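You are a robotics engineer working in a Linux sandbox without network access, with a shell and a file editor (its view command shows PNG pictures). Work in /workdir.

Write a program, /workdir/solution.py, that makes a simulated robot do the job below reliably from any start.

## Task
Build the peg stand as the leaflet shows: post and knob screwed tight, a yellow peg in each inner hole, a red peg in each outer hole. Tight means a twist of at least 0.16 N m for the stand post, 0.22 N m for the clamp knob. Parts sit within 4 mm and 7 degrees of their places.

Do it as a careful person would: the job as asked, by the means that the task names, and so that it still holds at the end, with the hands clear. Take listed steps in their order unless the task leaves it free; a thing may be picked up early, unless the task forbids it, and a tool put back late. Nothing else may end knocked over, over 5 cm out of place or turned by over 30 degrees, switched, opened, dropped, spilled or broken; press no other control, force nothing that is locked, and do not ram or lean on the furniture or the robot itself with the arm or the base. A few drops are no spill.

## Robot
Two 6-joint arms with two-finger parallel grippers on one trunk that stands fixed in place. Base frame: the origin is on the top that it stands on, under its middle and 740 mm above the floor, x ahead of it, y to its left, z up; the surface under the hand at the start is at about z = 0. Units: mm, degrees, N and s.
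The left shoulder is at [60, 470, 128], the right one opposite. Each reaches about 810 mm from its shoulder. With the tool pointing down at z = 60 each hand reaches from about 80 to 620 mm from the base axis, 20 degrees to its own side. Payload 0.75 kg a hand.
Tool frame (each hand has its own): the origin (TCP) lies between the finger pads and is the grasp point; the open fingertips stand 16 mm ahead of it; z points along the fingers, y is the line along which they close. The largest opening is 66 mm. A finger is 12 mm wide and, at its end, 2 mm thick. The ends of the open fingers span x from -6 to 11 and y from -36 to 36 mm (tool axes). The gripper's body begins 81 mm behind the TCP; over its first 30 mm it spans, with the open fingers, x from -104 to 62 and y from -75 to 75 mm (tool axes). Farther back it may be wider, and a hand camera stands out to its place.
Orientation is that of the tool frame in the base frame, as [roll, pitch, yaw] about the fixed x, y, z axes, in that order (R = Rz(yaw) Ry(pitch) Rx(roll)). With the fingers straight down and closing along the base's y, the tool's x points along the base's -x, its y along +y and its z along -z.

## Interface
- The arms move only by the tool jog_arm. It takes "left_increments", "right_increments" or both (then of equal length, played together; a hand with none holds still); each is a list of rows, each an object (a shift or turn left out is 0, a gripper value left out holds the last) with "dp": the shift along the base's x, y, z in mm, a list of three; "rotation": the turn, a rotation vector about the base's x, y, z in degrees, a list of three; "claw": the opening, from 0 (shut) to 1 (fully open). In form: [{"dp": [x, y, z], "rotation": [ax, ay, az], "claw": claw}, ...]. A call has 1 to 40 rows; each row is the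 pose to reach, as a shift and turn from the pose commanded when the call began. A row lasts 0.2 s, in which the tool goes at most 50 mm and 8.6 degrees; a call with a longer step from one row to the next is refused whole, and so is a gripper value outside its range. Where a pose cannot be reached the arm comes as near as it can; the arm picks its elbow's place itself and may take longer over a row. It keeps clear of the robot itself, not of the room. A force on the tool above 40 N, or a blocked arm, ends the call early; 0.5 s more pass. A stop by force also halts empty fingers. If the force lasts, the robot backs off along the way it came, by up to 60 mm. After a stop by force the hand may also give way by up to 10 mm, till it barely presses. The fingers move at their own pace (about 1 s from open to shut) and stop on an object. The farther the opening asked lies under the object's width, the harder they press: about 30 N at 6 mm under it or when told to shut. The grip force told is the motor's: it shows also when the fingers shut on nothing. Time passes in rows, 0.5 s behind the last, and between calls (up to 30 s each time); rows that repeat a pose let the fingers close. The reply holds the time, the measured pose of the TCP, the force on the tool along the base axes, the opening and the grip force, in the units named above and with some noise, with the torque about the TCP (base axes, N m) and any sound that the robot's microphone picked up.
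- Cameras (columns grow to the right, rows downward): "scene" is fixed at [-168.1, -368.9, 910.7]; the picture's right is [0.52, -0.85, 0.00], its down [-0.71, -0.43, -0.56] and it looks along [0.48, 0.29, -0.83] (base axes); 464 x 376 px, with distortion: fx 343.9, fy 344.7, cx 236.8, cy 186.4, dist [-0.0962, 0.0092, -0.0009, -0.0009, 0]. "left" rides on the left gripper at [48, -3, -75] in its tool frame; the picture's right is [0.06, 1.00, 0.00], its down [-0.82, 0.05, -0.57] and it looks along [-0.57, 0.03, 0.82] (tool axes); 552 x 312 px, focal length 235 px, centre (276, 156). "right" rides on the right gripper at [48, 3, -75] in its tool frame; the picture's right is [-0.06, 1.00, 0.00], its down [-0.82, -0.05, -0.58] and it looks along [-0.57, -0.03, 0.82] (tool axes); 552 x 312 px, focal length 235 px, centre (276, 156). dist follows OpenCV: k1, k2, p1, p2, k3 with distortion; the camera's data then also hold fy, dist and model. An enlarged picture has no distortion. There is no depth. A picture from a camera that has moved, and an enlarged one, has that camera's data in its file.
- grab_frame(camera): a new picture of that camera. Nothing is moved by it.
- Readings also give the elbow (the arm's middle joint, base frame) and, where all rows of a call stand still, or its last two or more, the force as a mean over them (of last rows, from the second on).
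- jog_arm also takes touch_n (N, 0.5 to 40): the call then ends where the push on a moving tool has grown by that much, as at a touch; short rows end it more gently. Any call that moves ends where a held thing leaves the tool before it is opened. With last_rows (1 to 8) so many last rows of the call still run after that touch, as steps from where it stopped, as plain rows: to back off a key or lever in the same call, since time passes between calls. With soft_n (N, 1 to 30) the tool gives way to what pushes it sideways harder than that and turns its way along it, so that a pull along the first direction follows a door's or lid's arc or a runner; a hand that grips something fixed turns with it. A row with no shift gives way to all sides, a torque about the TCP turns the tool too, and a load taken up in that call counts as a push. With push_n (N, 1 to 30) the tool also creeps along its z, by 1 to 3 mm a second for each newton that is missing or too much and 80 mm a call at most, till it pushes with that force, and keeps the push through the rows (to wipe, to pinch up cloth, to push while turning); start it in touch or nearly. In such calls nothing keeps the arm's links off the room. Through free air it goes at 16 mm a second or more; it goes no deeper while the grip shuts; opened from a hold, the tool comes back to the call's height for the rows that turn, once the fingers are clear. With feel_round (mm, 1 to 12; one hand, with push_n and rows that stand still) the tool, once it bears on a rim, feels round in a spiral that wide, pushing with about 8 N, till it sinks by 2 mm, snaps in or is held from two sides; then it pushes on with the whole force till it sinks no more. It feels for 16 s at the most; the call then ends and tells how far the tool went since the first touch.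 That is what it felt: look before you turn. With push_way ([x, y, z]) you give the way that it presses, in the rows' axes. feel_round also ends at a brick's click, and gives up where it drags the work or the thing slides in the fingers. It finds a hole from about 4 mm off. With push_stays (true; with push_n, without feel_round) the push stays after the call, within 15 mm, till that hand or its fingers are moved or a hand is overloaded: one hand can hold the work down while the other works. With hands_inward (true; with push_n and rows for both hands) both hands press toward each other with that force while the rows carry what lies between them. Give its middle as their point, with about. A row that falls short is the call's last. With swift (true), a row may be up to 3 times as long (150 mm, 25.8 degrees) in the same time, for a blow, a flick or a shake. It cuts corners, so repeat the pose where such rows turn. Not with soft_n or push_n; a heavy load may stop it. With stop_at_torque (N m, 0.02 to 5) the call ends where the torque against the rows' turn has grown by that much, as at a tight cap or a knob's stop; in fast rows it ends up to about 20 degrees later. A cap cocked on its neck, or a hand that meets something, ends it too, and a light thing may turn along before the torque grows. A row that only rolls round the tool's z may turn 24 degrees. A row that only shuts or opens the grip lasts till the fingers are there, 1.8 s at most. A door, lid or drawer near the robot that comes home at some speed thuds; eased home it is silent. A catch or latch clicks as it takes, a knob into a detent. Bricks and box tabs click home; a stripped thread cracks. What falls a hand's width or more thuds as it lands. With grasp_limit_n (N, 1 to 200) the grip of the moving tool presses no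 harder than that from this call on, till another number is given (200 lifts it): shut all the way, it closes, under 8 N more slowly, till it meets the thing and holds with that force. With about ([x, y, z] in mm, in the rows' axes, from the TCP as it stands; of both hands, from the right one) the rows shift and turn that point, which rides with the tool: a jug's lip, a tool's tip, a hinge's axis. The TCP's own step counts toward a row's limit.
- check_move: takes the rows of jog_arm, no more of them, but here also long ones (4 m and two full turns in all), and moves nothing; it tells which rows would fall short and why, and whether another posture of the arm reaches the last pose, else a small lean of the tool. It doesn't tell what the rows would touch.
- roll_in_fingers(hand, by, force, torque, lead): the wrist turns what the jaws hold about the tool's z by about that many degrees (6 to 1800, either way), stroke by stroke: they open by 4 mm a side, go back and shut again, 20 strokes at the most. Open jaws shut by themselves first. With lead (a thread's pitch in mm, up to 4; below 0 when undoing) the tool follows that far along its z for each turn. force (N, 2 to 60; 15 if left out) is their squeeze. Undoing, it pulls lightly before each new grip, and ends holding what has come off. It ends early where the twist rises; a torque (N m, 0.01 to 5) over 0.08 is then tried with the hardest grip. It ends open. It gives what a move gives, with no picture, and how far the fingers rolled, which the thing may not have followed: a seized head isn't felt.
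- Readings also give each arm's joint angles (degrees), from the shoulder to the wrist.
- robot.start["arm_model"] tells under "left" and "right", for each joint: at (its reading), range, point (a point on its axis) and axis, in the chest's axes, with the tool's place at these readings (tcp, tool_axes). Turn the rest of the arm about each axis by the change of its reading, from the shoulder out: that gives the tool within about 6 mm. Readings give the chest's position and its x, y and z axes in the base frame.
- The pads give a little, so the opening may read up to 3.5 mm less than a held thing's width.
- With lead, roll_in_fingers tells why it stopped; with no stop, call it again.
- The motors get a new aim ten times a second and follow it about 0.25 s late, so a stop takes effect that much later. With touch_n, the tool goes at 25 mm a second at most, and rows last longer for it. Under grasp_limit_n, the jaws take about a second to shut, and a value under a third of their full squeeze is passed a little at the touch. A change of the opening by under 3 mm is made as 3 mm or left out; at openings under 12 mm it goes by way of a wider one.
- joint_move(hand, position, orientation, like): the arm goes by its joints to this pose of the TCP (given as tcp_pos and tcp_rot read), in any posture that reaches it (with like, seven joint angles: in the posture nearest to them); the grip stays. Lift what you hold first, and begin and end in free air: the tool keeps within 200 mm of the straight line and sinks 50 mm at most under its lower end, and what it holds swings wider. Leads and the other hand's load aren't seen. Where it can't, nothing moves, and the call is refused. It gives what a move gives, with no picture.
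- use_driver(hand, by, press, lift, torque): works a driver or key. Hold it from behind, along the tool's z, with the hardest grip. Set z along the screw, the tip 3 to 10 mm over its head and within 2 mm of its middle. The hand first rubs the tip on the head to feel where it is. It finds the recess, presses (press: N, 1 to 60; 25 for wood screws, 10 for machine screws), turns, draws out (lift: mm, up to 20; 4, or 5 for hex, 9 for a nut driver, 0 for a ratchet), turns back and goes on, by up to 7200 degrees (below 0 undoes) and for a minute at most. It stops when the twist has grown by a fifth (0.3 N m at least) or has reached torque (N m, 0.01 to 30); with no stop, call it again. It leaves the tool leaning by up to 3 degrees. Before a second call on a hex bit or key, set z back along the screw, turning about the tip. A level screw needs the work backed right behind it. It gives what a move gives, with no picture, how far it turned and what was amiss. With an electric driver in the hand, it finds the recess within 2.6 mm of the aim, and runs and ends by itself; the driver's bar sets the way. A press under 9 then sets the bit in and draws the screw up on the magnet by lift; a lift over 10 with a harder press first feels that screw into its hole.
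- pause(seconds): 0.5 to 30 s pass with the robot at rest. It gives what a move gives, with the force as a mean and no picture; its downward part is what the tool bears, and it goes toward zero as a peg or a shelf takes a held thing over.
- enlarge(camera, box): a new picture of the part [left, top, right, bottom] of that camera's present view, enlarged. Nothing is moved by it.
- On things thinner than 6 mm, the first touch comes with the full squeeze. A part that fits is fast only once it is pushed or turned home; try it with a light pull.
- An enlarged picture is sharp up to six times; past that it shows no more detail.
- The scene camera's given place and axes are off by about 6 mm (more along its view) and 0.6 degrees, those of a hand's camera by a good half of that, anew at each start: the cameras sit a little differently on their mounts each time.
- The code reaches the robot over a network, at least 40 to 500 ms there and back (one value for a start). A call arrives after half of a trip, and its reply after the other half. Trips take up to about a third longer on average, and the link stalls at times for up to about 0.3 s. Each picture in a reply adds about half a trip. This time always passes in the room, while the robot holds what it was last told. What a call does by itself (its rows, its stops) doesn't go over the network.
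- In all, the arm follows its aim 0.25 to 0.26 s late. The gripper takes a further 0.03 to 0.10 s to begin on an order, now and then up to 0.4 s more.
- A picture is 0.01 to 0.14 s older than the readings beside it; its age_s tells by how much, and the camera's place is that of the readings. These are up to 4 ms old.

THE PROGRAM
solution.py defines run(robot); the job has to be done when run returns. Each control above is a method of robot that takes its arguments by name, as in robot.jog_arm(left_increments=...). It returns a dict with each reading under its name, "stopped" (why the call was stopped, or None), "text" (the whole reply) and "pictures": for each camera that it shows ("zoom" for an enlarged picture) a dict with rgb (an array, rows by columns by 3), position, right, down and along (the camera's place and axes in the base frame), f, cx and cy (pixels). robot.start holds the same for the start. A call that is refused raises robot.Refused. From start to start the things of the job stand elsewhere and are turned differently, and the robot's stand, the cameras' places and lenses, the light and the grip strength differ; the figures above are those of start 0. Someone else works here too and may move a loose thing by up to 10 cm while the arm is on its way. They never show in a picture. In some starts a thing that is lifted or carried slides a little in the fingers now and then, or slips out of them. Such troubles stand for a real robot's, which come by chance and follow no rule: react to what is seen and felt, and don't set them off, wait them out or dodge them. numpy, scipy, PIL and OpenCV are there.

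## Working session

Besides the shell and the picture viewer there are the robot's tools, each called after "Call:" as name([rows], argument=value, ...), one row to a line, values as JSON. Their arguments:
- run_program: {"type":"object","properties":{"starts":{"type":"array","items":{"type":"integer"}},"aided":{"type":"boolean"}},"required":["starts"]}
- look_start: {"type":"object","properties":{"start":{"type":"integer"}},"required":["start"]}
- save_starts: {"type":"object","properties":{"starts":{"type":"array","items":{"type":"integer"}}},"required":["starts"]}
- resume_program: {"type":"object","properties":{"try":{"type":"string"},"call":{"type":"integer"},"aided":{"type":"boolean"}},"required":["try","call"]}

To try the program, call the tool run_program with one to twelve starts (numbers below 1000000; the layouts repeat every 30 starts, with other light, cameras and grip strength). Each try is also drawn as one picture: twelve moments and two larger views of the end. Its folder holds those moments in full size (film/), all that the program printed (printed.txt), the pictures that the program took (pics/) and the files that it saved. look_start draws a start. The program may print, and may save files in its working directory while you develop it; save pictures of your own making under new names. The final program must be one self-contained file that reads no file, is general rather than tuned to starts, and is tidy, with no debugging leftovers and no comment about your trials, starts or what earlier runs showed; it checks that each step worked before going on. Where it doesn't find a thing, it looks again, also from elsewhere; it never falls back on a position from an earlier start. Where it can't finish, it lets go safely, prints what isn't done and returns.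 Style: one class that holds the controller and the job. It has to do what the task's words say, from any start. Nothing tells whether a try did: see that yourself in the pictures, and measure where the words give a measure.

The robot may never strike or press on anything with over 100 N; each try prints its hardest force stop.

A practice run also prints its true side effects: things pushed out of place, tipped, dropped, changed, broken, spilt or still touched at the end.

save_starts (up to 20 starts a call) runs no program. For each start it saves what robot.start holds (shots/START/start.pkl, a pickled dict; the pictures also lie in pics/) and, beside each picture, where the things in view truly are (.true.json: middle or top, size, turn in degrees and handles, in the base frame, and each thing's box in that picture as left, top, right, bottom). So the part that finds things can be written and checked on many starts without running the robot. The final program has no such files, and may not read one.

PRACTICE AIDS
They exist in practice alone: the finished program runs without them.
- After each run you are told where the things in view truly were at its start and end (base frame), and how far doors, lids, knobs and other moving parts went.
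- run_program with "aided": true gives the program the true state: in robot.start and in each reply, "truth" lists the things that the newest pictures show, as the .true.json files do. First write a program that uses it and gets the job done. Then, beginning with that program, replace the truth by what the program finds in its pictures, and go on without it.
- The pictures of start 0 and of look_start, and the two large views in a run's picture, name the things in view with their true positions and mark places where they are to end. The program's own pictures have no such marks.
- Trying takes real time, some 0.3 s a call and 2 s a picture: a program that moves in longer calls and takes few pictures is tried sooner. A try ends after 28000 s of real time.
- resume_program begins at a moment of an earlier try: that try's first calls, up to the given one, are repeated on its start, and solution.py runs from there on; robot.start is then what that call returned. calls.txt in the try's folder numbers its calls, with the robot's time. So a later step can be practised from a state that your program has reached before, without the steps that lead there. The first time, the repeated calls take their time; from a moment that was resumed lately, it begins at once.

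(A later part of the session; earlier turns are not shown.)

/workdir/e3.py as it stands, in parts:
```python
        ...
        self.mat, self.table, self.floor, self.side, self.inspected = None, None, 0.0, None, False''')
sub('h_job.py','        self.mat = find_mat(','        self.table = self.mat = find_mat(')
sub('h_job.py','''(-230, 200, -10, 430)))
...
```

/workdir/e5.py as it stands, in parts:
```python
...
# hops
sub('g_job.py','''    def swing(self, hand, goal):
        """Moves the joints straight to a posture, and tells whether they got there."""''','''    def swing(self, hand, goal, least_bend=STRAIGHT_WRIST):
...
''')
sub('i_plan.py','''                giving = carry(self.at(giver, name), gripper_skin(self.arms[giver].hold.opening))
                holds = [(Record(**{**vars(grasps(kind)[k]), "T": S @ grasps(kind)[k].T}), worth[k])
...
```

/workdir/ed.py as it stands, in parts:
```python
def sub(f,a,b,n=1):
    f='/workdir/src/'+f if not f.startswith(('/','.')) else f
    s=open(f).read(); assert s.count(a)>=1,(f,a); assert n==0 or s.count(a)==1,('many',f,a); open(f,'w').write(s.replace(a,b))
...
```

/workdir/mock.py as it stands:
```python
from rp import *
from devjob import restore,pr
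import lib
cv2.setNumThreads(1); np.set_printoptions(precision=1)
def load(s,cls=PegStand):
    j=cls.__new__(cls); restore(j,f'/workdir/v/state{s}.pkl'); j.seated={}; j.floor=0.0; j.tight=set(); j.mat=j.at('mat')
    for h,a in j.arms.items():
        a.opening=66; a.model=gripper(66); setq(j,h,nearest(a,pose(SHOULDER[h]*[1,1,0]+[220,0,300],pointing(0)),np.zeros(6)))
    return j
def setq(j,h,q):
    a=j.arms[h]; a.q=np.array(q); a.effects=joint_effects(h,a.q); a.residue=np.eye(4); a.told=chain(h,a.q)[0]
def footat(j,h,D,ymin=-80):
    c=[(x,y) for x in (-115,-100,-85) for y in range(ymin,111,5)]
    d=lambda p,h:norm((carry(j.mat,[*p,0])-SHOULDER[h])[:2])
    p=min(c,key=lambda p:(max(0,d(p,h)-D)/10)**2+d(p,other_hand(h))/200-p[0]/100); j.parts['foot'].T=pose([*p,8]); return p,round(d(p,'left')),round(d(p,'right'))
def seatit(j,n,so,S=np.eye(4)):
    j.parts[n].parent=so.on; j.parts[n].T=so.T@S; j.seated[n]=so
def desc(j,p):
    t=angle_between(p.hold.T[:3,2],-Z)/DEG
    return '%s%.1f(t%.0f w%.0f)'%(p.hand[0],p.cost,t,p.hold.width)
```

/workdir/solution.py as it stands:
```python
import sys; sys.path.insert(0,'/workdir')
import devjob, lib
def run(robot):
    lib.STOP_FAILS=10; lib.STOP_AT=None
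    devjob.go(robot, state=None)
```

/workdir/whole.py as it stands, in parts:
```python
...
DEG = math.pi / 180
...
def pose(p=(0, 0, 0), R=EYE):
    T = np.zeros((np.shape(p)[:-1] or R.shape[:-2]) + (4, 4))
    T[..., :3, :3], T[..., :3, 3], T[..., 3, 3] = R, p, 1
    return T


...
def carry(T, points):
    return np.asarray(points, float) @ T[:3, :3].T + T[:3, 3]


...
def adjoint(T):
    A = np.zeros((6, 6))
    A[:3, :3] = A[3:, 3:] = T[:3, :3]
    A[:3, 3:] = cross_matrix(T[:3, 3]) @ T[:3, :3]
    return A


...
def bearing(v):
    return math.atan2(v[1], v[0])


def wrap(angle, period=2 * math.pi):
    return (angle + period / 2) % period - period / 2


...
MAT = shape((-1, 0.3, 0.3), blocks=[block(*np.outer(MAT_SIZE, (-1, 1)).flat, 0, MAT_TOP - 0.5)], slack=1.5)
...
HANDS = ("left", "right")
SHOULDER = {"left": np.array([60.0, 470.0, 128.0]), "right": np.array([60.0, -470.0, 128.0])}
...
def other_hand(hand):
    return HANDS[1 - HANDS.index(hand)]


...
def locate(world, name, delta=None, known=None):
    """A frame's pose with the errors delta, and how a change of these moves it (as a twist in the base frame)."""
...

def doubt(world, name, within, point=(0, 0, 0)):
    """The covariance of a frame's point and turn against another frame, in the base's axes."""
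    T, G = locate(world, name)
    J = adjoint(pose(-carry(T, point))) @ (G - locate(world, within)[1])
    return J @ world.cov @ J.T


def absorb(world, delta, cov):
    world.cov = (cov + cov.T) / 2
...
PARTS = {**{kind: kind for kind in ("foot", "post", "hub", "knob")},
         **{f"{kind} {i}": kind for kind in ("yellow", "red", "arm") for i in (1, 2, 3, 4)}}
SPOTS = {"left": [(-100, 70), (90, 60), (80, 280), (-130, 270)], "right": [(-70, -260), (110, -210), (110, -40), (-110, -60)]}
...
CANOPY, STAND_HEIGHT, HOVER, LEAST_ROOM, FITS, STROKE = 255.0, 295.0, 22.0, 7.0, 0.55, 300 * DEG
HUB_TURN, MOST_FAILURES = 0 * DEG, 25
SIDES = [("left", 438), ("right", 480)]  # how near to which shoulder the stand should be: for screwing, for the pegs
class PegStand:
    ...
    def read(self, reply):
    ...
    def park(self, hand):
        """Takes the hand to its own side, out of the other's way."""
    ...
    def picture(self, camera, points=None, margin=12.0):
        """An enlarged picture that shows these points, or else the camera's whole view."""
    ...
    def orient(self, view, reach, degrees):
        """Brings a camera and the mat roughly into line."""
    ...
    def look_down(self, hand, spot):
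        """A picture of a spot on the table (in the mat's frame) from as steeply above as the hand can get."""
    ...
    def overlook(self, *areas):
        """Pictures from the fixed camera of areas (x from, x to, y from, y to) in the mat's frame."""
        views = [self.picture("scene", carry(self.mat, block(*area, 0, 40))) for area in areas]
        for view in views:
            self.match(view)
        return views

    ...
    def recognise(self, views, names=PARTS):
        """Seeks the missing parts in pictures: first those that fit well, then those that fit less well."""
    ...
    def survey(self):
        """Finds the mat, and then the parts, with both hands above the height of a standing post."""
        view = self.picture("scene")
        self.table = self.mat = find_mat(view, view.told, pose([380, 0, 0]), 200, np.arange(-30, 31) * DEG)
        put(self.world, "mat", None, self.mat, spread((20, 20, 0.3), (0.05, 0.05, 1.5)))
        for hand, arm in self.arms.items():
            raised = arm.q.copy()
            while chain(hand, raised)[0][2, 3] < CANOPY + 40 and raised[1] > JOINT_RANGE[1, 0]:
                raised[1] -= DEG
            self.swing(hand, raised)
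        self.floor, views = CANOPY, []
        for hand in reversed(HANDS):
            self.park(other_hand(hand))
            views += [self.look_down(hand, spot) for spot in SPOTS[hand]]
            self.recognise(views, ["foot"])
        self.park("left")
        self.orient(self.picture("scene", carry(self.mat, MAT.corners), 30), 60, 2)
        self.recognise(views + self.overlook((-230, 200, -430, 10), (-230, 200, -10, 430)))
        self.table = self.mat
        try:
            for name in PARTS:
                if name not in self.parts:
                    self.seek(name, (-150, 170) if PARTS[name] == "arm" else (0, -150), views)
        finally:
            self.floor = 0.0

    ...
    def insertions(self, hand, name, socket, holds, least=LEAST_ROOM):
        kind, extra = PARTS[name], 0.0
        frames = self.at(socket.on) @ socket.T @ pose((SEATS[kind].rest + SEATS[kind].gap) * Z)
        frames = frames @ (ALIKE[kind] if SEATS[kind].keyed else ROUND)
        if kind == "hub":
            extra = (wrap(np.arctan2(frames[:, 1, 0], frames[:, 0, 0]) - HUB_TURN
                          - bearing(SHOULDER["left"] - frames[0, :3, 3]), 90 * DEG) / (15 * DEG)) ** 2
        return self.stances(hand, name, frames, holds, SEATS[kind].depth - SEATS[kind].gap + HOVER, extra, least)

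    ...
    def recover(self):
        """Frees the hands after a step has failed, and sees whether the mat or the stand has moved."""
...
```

```bash
cd /workdir && cat src/k_stand.py
```

```text
    # ------------------------------------------------------------ the foot and the screws

    def approach(self, name, hands, tools, opening, extra):
        """Brings a hand before the best of the tool's poses (in the frame of a part of the stand), each with an extra cost.

        Gives the hand and that pose."""
        tools, hold = self.at(name) @ tools, Record(T=pose(), opening=opening)
        stances = [self.stances(hand, None, tools, [hold], 25.0, extra(hand, tools)).best(0) for hand in hands]
        stance = min(filter(None, stances), key=lambda stance: stance.cost, default=None)
        if not stance:
            raise Trouble(f"no hand can get at the {name}")
        tool = inverse(self.at(name)) @ stance.frame
        self.park(other_hand(stance.hand))
        self.set_jaws(stance.hand, 66)
        self.travel(stance.hand, stance.backed)
        self.see_again(stance.hand, name, 4)
        self.set_jaws(stance.hand, opening)
        return stance.hand, tool

    def press(self, hand, way, force=20, outward=0.0):
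        """Presses down; outward makes up for the tool's drift toward the shoulder."""
        shift = outward * unit((self.at(hand)[:3, 3] - SHOULDER[hand]) * [1, 1, 0]) - way * Z
        self.glide(hand, shifted(self.at(hand), shift), pace=2.5, push=-force * Z)

    def lift_off(self, hand):
        self.retreat(hand, up=20, pace=6)
        self.retreat(hand, back=35, pace=20)

    def hold_foot(self, hand):
        """Presses the foot down on the mat with shut fingers."""
        axes = pointing(*np.mgrid[0:360:15, 25:56:10].reshape(2, -1) * DEG)
        toward = bearing(carry(inverse(self.at("foot")), SHOULDER[hand]))
        tools = np.concatenate([pose(tip - axes @ FINGERTIP, axes) for tip in hinge(Z, toward + np.array([-30, 0, 30]) * DEG) @ [55, 0, 21]])
        tool = self.approach("foot", [hand], tools, 3, lambda _, tools: 3 * tools[:, 2, 2] ** 2)[1]
        self.glide(hand, shifted(self.at("foot") @ tool, 2 * Z), pace=8)
        self.press(hand, 10)

    def press_home(self, name):
        """Presses a peg that stands proud into its hole with shut fingers, harder at each try."""
        socket = self.seated[name]
        socket.presses += 1
        axes = pointing(*np.mgrid[0:360:15, 10:56:15].reshape(2, -1) * DEG)
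        tools = pose((PEG_HEAD[-1][1] + 5) * Z - axes @ (FINGERTIP + 5 * X), axes)
        hand, tool = self.approach(name, HANDS, tools, 3, lambda _, tools: 2 - 2 * tools[:, 2, 2] ** 2)
        for height, pace in ((9, 8), (2, 3)):
            self.glide(hand, shifted(self.at(name) @ tool, height * Z), pace)
        self.glide(hand, shifted(self.at(hand), ((self.at(name) @ tool - self.at(hand))[2, 3] - 5) * Z), 3)
        self.press(hand, socket.proud + 2, 4 + 4 * socket.presses, outward=1.2)
        self.lift_off(hand)
        self.check_seat(hand, name)

    def reviewer(self, name):
        """The hand that is best placed to look at a part of the stand; the other makes way."""
        hand = min(HANDS, key=lambda h: abs(norm(self.at(name)[:3, 3] - SHOULDER[h]) - 520))
        self.park(other_hand(hand))
        return hand

    def seek_in_place(self, name):
        """Sees whether a lost part has fallen into the place for which it was meant."""
        socket = self.seated[name] = self.meant.pop(name)
        self.parts[name] = put(self.world, name, socket.on, socket.T, np.zeros(6), SHAPES[PARTS[name]])
        try:
            self.check_seat(self.reviewer(name), name)
        except Trouble:
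            self.seated.pop(name, None)
            raise

    def see_again(self, hand, name, moved):
        """Sees a part of the stand, which may have moved."""
        self.steady(moved)
        view = self.picture(hand, carry(self.at(name), self.parts[name].model.corners), 15)
        if self.match(view, "foot", shifted(self.parts["foot"].T, ring(2 * moved, 0, 5)))[name] < FITS:
            self.lose("foot")

    def overlook_stand(self, turns=()):
        """How well the stand's parts fit a picture from the fixed camera; the hub may have made one of the turns."""
        self.steady(3)
        names = ["foot", *self.seated]
        view = self.picture("scene", np.vstack([carry(self.at(name), self.parts[name].model.corners) for name in names]), 30)
        fits = self.match(view, "hub", [self.parts["hub"].T @ spin(Z, angle) for angle in turns if "hub" in names])
        return {name: fits[name] for name in names if name in fits}

    def seek_stand(self):
        """Seeks the foot with all that stands on it: with the fixed camera, then with the hands out of its way, then from above."""
        foot, self.side = self.parts["foot"], None
        for attempt in range(3):
            views = []
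            for hand in HANDS * (attempt > 0):
                with contextlib.suppress(Trouble):
                    self.park(hand)
                    self.floor = STAND_HEIGHT * bool(self.seated)
                    views += [self.look_down(hand, spot) for spot in SPOTS[hand] * (attempt > 1)]
                    self.park(hand)
                self.floor = 0.0
            x, y = self.lost["foot"]
            views += self.overlook((x - 170, x + 170, y - 170, y + 170), (-230, 200, -330, 330))
            for view in views:
                colour_maps(view)
            others = [(part.model, self.at(name, "mat")) for name, part in self.parts.items() if name not in self.family("foot")]
            found = find_part(views, "foot", others, 0.45)
            if found:
                put(self.world, "foot", "mat", found.T @ spin(Z, bearing(foot.T[:3, 0]) - bearing(found.T[:3, 0])), spread(3, (1, 1, 0)))
                if np.mean([*self.overlook_stand(np.arange(8, 360, 8) * DEG).values()] or 0) > FITS:
                    del self.lost["foot"]
                    return
        raise Trouble("cannot find the foot")

    def in_the_way(self, sites):
        """For each loose part, whether the foot would meet it on its way to each of the sites (in the mat's frame)."""
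        here, meets = self.at("foot", "mat")[:3, 3], {}
        for name in self.parts.keys() - self.family("foot"):
            points = carry(self.at(name, "mat"), self.parts[name].model.skin[::4])
            distances = distance_to_way(points, here, sites[:, None]).min(1)
            meets[name] = distances < min(FOOT_RADIUS + 8, distance_to_way(points, here, here).min() - 1)
        return meets

    def site(self, hand, distance):
        """The place on the mat to which the foot should go to be within a distance of a shoulder."""
        here = self.at("foot", "mat")[:3, 3]
        sites = np.array([(x, y, MAT_TOP) for x in range(-120, -39, 8) for y in range(-76, 109, 4)])
        own, other = (np.linalg.norm((carry(self.mat, sites) - SHOULDER[h])[:, :2], axis=1) for h in (hand, other_hand(hand)))
        cost = ((own - distance).clip(0) / 10) ** 2 + other / 200 + np.linalg.norm(sites - here, axis=1) / 300
        return sites[np.argmin(cost + ((-85 - sites[:, 0]).clip(0) / 30) ** 2 + 0.6 * sum(self.in_the_way(sites).values()))]

    def stands_near(self, hand, distance):
        here, goal = self.at("foot", "mat")[:3, 3], self.site(hand, distance)
        now, best = np.linalg.norm((carry(self.mat, [here, goal]) - SHOULDER[hand])[:, :2], axis=1)
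        return now < max(distance, best) + 11 and here[0] > -135

    def slide_stand(self, side, distance):
        """Clears the way, and draws the foot, by its stud or by the post, to within a distance of a shoulder."""
        site = self.site(side, distance)
        for name, meets in sorted(self.in_the_way(site[None]).items()):
            if meets[0]:
                stance = self.any_pick(name)
                self.pick(name, stance)
                return self.put_aside(stance.hand)
        way = (carry(self.mat, site) - self.at("foot")[:3, 3]) * [1, 1, 0]
        width, height, tilts = (22, 62, (52, 58, 64, 70)) if "post" in self.seated else (7.2, 37, (0, 15, 30))
        tools = np.concatenate([ROUND @ pose(height * Z, pointing(0, tilt * DEG, roll)) @ pose(-8 * Z)
                                for tilt in tilts for roll in (0, math.pi)])

        def at_the_end(hand, tools):
            wrists = (shifted(tools, way) @ pose(-(BACK + HAND_LENGTH + 20) * Z))[:, :3, 3]
            cramped = ((55 - clearance(TRUNK.planes, wrists)).clip(0) / 15) ** 2
            return awkwardness(reach(self.arms[hand], shifted(tools, way))).min(-1) + cramped + 0.5 * (tools[:, :3, 0] @ unit(way)) ** 2

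        hand, tool = self.approach("foot", HANDS, tools, width + 22, at_the_end)
        self.glide(hand, self.at("foot") @ tool @ pose(-20 * Z), pace=8)
        self.see_again(hand, "foot", 1)
        self.glide(hand, self.at("foot") @ tool, pace=4)
        self.settle(hand, self.at("foot") @ tool, 1.9)
        self.grip(hand, "foot", width)
        end, pull = shifted(self.at(hand), way + 2 * Z), 3 * unit(way)
        for _ in range(4):
            self.glide(hand, end, pace=7, push=pull + 4 * Z)
            short = (end - self.at(hand))[:3, 3] * [1, 1, 0]
            pull = pull * (pull @ short > 0) + 0.2 * short
            if norm(short) < 6:
                break
        self.glide(hand, self.at(hand))
        put(self.world, "foot", "mat", self.at(hand, "mat") @ inverse(tool), spread(3, (1, 1, 0)))
        self.set_jaws(hand, 66)
        self.retreat(hand, back=BACK)
        hand_over(self.world, "foot", None)
        self.see_mat(8)
        hand_over(self.world, "foot", "mat")
        self.see_again(hand, "foot", 4)

    def put_aside(self, hand):
        stance = next(self.setdowns(hand), None)
        if stance is None:
            raise Trouble(f"no room to put the {self.arms[hand].held} down")
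        self.put_down(stance)

    def twist(self, hand):
        """The torque (N m) with which the tool tightens a screw, less the last joint's friction."""
        return -self.arms[hand].torque @ self.arms[hand].told[:3, 2] - ROLL_FRICTION

    def over_head(self, hand, name, above):
        """The tool's pose, rolled as it is, along a screw's axis and so far above its head."""
        R = self.at(hand)[:3, :3]
        return pose(carry(self.at(name), (SCREWS[name].height + above) * Z), shortest_turn(R[:, 2], -self.at("foot")[:3, 2]) @ R)

    def take_head(self, hand, name, roll, force):
        """Opens the fingers, rolls the wrist back, and takes a screw's head by its middle."""
        self.set_jaws(hand, SCREWS[name].width + 16)
        if norm((self.at(hand) - self.over_head(hand, name, 0))[:2, 3]) > 4:
            self.settle(hand, self.over_head(hand, name, 0), 2)
        self.roll(hand, roll - self.arms[hand].q[5], 22 * DEG)
        loosen(self.world, name, spread(0.5, (0.3, 0.3, 0)))
        if self.look(hand, name)[name] < FITS:
            self.see_again(hand, name, 5)
        self.settle(hand, self.over_head(hand, name, 0), 1.1)
        self.grip(hand, name, SCREWS[name].width, force)

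    def stroke(self, hand, name):
        """Turns a screw with a light grip once as far as the wrist goes, and tells whether it has come to bear."""
        arm = self.arms[hand]
        self.take_head(hand, name, -STROKE / 2, 20)
        start = arm.q[5]
        stopped = self.roll(hand, STROKE / 2 - start, 12 * DEG, push=-3 * Z, stop_at_torque=0.12)["stopped"]
        self.parts[name].T = self.parts[name].T @ pose((start - arm.q[5]) / (2 * math.pi) * SCREWS[name].pitch * Z)
        return bool(stopped)

    def tighten(self, hand, name):
        """Turns a screw on with a hard grip, a little at a time, and tells whether it has taken ample twist."""
        spec, twists = SCREWS[name], [0.0]
        self.press(other_hand(hand), 5)
        self.take_head(hand, name, 0, 200)
        while max(twists) < spec.twist + 0.14 and len(twists) < 14 and self.arms[hand].opening > spec.width - 5:
            self.roll(hand, 6 * DEG, 2 * DEG, push=-3 * Z)
            twists.append(self.twist(hand))
        return max(twists) > spec.twist + (0.14 if len(twists) < 14 else 0.06)

    def screw(self, name):
        """Screws a part down from above, stroke by stroke, while the other hand holds the foot."""
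        hand, helper, wide = "left", "right", SCREWS[name].width + 16
        self.hold_foot(helper)
        try:
            self.set_jaws(hand, wide)
            self.steady()
            centre = carry(self.at(name), (SCREWS[name].height + 50) * Z)
            leaning = pose(centre, pointing(bearing(centre - SHOULDER[hand]), np.arange(0, 25, 8) * DEG))
            start = next((q for q in reach(self.arms[hand], leaning)[:, 0] if awkwardness(q) < 2), None)
            if start is None:
                raise Trouble(f"the {name} is out of reach")
            self.travel(hand, np.r_[start[:5], -STROKE / 2])
            self.look(hand, name)
            self.glide(hand, self.over_head(hand, name, 20))
            if any(self.stroke(hand, name) and self.tighten(hand, name) for _ in range(SCREWS[name].strokes)):
                self.tight.add(name)
        finally:
            self.set_jaws(hand, wide)
            self.retreat(hand, up=25, pace=6)
            self.lift_off(helper)
        self.park(hand)
        self.check_seat(helper, name)
        if name not in self.tight:
            del self.seated[name]
            raise Trouble(f"the {name} does not get tight")

    # ------------------------------------------------------------ the job

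    def inspect(self):
        """Takes the hands clear, and sees that the stand is whole and each peg still hangs in its hole."""
        for hand in HANDS:
            self.park(hand)
        fits = self.overlook_stand()
        if np.mean([*fits.values()] or 0) < FITS:
            self.lose("foot")
        for name in [name for name in self.seated if PARTS[name] in PEGS and fits.get(name, 0) < FITS + 0.1]:
            self.check_seat(self.reviewer(name), name)
        self.inspected = True

    def next_step(self):
        """The first thing that is still to be done, in the leaflet's order, as a function; or None."""
        if "foot" in self.lost:
            return self.seek_stand
        for name in PARTS:
            if name in self.meant and name not in self.parts:
                return functools.partial(self.seek_in_place, name)
            if name not in self.parts:
                return functools.partial(self.seek, name, self.lost.get(name, (0, 0)))
        for name, socket in self.seated.items():
            if socket.proud and socket.presses < 4:
                return functools.partial(self.press_home, name)
        holding = next((hand for hand in HANDS if self.arms[hand].held), None)
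        for kind in SEATS:
            loose = any(PARTS[name] == kind and name not in self.seated for name in PARTS)
            if not loose and (kind not in SCREWS or kind in self.tight):
                continue
            if holding:
                fitting = PARTS[self.arms[holding].held] == kind
                return functools.partial(self.fit_part, kind) if fitting else functools.partial(self.put_aside, holding)
            side = SIDES[SEATS[kind].on == "arm"]
            if side != self.side and not self.stands_near(*side):
                return functools.partial(self.slide_stand, *side)
            self.side = side
            return functools.partial(self.fit_part if loose else self.screw, kind)
        return None if self.inspected else self.inspect

    def back_out(self, hand):
        """Takes a hand out of close quarters, back along its fingers or up, where that gives it more room."""
        arm, obstacles, T = self.arms[hand], self.obstacles(hand), self.at(hand)
        for way in (Z, -T[:3, 2])[::1 if arm.held else -1]:
            postures = [edge_toward(arm, shifted(T, length * way), arm.q)[0] for length in (0, 12, 24, 36)]
            now, *rooms = (self.room(hand, q, obstacles, load=self.load(hand)) for q in postures)
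            if now < 12 and min(rooms) > now - 3 and rooms[-1] > now - 1:
                return self.glide(hand, shifted(T, 36 * way), pace=8, slack=np.inf)

    def recover(self):
        """Frees the hands after a step has failed, and sees whether the mat or the stand has moved."""
        for hand, arm in sorted(self.arms.items(), key=lambda item: bool(item[1].held)):
            if arm.held:
                self.set_jaws(hand, 0)
                if arm.opening < 6:
                    self.forget(arm.held)
            self.back_out(hand)
        self.see_mat(3)
        if "foot" in self.parts and np.mean([*self.overlook_stand().values()] or 1) < 0.8 * FITS:
            self.lost["foot"] = self.at("foot", "mat")[:2, 3]

    def work(self):
        """Does step after step, and gives up only after many of them have failed."""
        failures, step = 0, self.survey
        while step and failures < MOST_FAILURES:
            try:
                step()
            except (Trouble, self.robot.Refused) as trouble:
                print(f"Trying again: {trouble}.")
                failures += 1
                self.recover()
            step = self.next_step()
        for hand in HANDS:
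            with contextlib.suppress(Trouble, self.robot.Refused):
                if self.arms[hand].held:
                    self.put_aside(hand)
                self.park(hand)
        undone = [f"{name} not in its place" for name in PARTS if name != "foot" and name not in self.seated]
        undone += [f"{name} not pressed home" for name, socket in self.seated.items() if socket.proud]
        undone += [f"{name} not tight" for name in SCREWS if name not in self.tight]
        undone += ["the finished stand not seen"] * (not self.inspected)
        print("Not done: " + ", ".join(undone) if undone else "The peg stand is built.")


def run(robot):
    PegStand(robot).work()
```

```bash
cd /workdir && ls runs/041_* -d | head -3; d=$(ls -d runs/041_* | head -1); ls $d; head -c 1200 $d/calls.txt; echo; cat replay.py | head -40; du -sh runs; df -h . | tail -1; python - <<'E'
import re,glob
s=''.join(open(f).read() for f in sorted(glob.glob('src/[a-z]_*.py')))
names=set(re.findall(r'^\s*def (\w+)',s,re.M))|set(re.findall(r'\b[A-Z][A-Z_]{2,}\b',s))
print([n for n in names if len(re.findall(r'\b'+n+r'\b',s))<2])
print(max(map(len,s.split('\n'))), sum(len(l)>130 for l in s.split('\n')))
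E
```

```text
runs/041_start107
runs/041_start109
runs/041_start111
calls.pkl
calls.txt
ck_01.pkl
ck_02.pkl
ck_03.pkl
ck_04.pkl
ck_05.pkl
ck_06.pkl
ck_07.pkl
ck_08.pkl
ck_09.pkl
ck_10.pkl
ck_11.pkl
ck_12.pkl
ck_13.pkl
ck_14.pkl
ck_15.pkl
ck_16.pkl
ck_17.pkl
ck_18.pkl
ck_19.pkl
ck_20.pkl
ck_21.pkl
ck_22.pkl
ck_23.pkl
ck_24.pkl
ck_25.pkl
ck_26.pkl
ck_27.pkl
ck_28.pkl
ck_29.pkl
film
film.png
leads.pkl
log.txt
o
pics
printed.txt
sights.pkl
solution.py
1 0.1 s enlarge
2 2.2 s jog_arm
3 3.7 s jog_arm
4 8.4 s jog_arm
5 12.7 s jog_arm
6 12.9 s enlarge
7 13.3 s enlarge
8 15.5 s jog_arm
9 15.7 s enlarge
10 17.7 s jog_arm
11 17.9 s enlarge
12 20.5 s jog_arm
13 20.7 s enlarge
14 25.5 s jog_arm
15 30.0 s jog_arm
16 30.2 s enlarge
17 30.6 s enlarge
18 32.9 s jog_arm
19 33.1 s enlarge
20 35.4 s jog_arm
21 35.6 s enlarge
22 38.5 s jog_arm
23 38.6 s enlarge
24 44.1 s jog_arm
25 44.3 s enlarge
26 44.6 s enlarge
27 44.8 s enlarge
28 63.4 s jog_arm
29 68.3 s jog_arm
30 68.5 s enlarge
31 70.4 s jog_arm
32 72.1 s jog_arm
33 72.3 s enlarge
34 74.4 s jog_arm
35 75.7 s jog_arm
36 77.8 s jog_arm
37 79.0 s jog_arm
38 80.3 s jog_arm
39 81.8 s jog_arm
40 83.0 s jog_arm
41 84.7 s jog_arm
42 86.8 s jog_arm
43 87.0 s enlarge
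44 87.5 s enlarge
45 92.9 s jog_arm
46 94.2 s jog_arm
47 100.1 s jog_arm
48 100.3 s enlarge
49 102.2 s jog_arm
50 102.3 s enlarge
51 104.4 s jog_arm
52 105.7 s jog_arm
53 107.0 s jog_arm
54 108.2 s jog_arm
55 109.5 s jog_arm
56 111.8 s jog_arm
57 112.0 s enlarge
58 114.3 s jog_arm
59 116.0 s joint_move
60 117.7 s joint_move
61 119.4 s joint_move
62 122.1 s jog_arm
63 122.3 s enlarge
64 123.3 s jog_arm
65 127.8 s jog_arm
66 132.1 s jog_
"""offline replay of a run's readings and pictures through the present code"""
from devjob import *
import devjob
from PIL import Image
def loadall(f):
    out=[]
    with open(f,'rb') as fh:
        while True:
            try: out.append(pickle.load(fh))
            except EOFError: return out
class End(BaseException): pass
class Replay:
    replay=True
    class Refused(Exception): pass
    def __init__(s,folder):
        st=int(folder.split('start')[1].strip('/')); f=folder+'/start.pkl'
        s.start=pickle.load(open(f if os.path.exists(f) else f'/workdir/shots/{st}/start.pkl','rb'))
        s.calls={c[0]:c for c in loadall(folder+'/calls.pkl')}; s.pics=sorted(glob.glob(folder+'/pics/*_zoom.png'),key=lambda f:int(os.path.basename(f).split('_')[0]))
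        s.n=min(s.calls)-1 if min(s.calls)>3 else 0; s.last=s.start; s.job=None
    def step(s):
        if s.n+1 in s.calls: s.n+=1; s.last={**s.calls[s.n][3],'text':''}
        if s.job: s.job.robot.n=s.n
        return s.last
    def jog_arm(s,**k): return s.step()
    joint_move=pause=jog_arm
    def enlarge(s,**k):
        while s.n+1 in s.calls: s.job.read(s.step())
        if not s.pics: raise End
        s.n+=1; s.job.robot.n=s.n; f=s.pics.pop(0); p=json.load(open(f[:-3]+'json')); p['rgb']=np.array(Image.open(f).convert('RGB'))
        return {'pictures':{'zoom':p},'text':'','time_s':s.last['time_s']}
class Again(Dev):
    def travel(s,h,goal):
        r=s.robot.r
        while r.n+1 in r.calls:
            c=r.calls[r.n+1]; k=c[2]; mine=k.get('hand')==h or (h+'_increments' in k and 'claw' not in k[h+'_increments'][0])
            if not mine: break
            s.read(r.step())
            if np.abs(s.arms[h].q-goal).max()<2*DEG: break
def again(folder,state=None,cls=Again):
    folder=os.path.abspath(folder); d='/tmp/re/'+os.path.basename(folder); os.system(f'rm -rf {d}; mkdir -p {d}'); os.chdir(d); LOG.clear()
12G	runs
/dev/vda        252G   13G   69G  16% /
['BORDER_CONSTANT', 'INTER_LINEAR', '__init__', 'run', 'TM_CCORR', 'BORDER_REPLICATE', 'TCP']
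144 16
```

```bash
cd /workdir && cat > e6.py <<'E'
from ed import *
d='''def doubt(world, name, within, point=(0, 0, 0)):
    """The covariance of a frame's point and turn against another frame, in the base's axes."""
    T, G = locate(world, name)
    J = adjoint(pose(-carry(T, point))) @ (G - locate(world, within)[1])
    return J @ world.cov @ J.T


'''
sub('e_world.py',d,'')
open('lib.py','a').write(d)
sub('k_stand.py','''                failures += 1
                self.recover()
''','''                failures += 1
                with contextlib.suppress(Trouble, self.robot.Refused):
                    self.recover()
''')
sub('h_job.py','''        self.floor, views = CANOPY, []
        for hand in reversed(HANDS):
            self.park(other_hand(hand))
            views += [self.look_down(hand, spot) for spot in SPOTS[hand]]
            self.recognise(views, ["foot"])
        self.park("left")
        self.orient(self.picture("scene", carry(self.mat, MAT.corners), 30), 60, 2)
        self.recognise(views + self.overlook((-230, 200, -430, 10), (-230, 200, -10, 430)))
        self.table = self.mat
        try:
            for name in PARTS:
''','''        self.floor, views = CANOPY, []
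        try:
            for hand in reversed(HANDS):
                self.park(other_hand(hand))
                views += [self.look_down(hand, spot) for spot in SPOTS[hand]]
                self.recognise(views, ["foot"])
            self.park("left")
            self.orient(self.picture("scene", carry(self.mat, MAT.corners), 30), 60, 2)
            self.recognise(views + self.overlook((-230, 200, -430, 10), (-230, 200, -10, 430)))
            self.table = self.mat
            for name in PARTS:
''')
sub('g_job.py','HUB_TURN, MOST_FAILURES = 0 * DEG, 25','MOST_FAILURES = 25')
sub('i_plan.py','''            extra = (wrap(np.arctan2(frames[:, 1, 0], frames[:, 0, 0]) - HUB_TURN
                          - bearing(SHOULDER["left"] - frames[0, :3, 3]), 90 * DEG) / (15 * DEG)) ** 2
''','''            turned = np.arctan2(frames[:, 1, 0], frames[:, 0, 0]) - bearing(SHOULDER["left"] - frames[0, :3, 3])
            extra = (wrap(turned, 90 * DEG) / (15 * DEG)) ** 2
''')
E
python e6.py && grep -n HUB_TURN *.py src/* | grep -v '^whole\|^e6' ; export OMP_NUM_THREADS=1; python t11.py 28 13 2>&1 | tail -5; python -c "import lib"; cp whole.py solution.py; cp -r src src_bak7; python -m pyflakes solution.py 2>&1 | head; wc solution.py
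```

```text
13 slide Al0.0(t0 w27) down slide Pr0.0(t90) >0.0 screw Hl0.1(t20 w58) >0.2 Al1.4(t170 w27) Ar0.0(t30 w27) >0.1 Al0.0(t30 w27) >0.2 Al0.0(t20 w27) >0.1 Al0.0(t10 w27) >0.0 Kr0.0(t40 w32) >0.0 screw slide . . . . . . . . | sim 1345 pics 181 cpu 27
python3.13: No module named pyflakes
  2284  15054 122385 solution.py
```

```bash
cd /workdir && cat t11.py | head -30; export OMP_NUM_THREADS=1; python t11.py 28 2>&1 | tail -5; diff whole.py solution.py && echo same
```

```text
from mock import *
import traceback
lib.note=lambda *a:0
class Mock(PegStand):
    def twist(s,h): return 1.0
    def lead(s,h,path,push=None,**k):
        if np.abs(np.diff([s.arms[h].q,*path],axis=0))[:,:5].max()>25*DEG: s.out.append('JUMP')
        setq(s,h,path[-1]); s.t+=.2*len(path)+.9; s.k+=('stop_at_torque' in k)
        return {'stopped':'torque' if 'stop_at_torque' in k and s.k%4==0 else None}
    def swing(s,h,g,*a): s.t+=1.5+np.abs(g-s.arms[h].q)@LEVERS/250; setq(s,h,g); return True
    def set_jaws(s,h,o,force=200):
        a=s.arms[h]; s.t+=1.5
        if o==0:
            P=carry(inverse(s.at(h)),np.vstack([carry(s.at(n),skin(p.model.solids,2) if norm(carry(s.at(n),p.model.middle)-s.at(h)[:3,3])<p.model.radius+10 else p.model.skin) for n,p in s.parts.items()]))
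            P=P[(abs(P[:,0]-2)<5)&(P[:,2]<16)&(P[:,2]>-10)&(abs(P[:,1])<max(a.opening,getattr(getattr(a,"hold",0),"width",0) if a.held else 0)/2+1)]; o=np.ptp(P[:,1])-1 if len(P) else 0
        a.opening=o; a.model=gripper(round(o*2)/2)
    def picture(s,*a,**k): s.t+=.4; s.pics+=1
    def match(s,*a,**k): return collections.defaultdict(lambda:.8,dict.fromkeys(s.parts,.8))
    def pick(s,n,st): s.out.append('%s%s'%(n[0].upper(),desc(s,st))); super().pick(n,st)
    def put_down(s,st): s.out.append('down'); super().put_down(st)
    def insert(s,st,so): s.out.append('>%.1f'%st.cost); super().insert(st,so)
    def slide_stand(s,*a): s.out.append('slide'); super().slide_stand(*a)
    def screw(s,n): s.out.append('screw'); s.k=0; super().screw(n)
for s in [int(a) for a in sys.argv[1:]]:
    if not os.path.exists(f'v/state{s}.pkl'): continue
    j=load(s,Mock); j.lost={}; j.inspected=False; j.out=[]; j.t=j.pics=j.k=0; t=time.time(); bad=0
    for n in PARTS:
        if n not in j.parts: j.parts[n]=put(j.world,n,'mat',pose([100,100,0])@lying('arm')[3],np.ones(6),SHAPES[PARTS[n]])
    for i in range(60):
        step=j.next_step()
same
```

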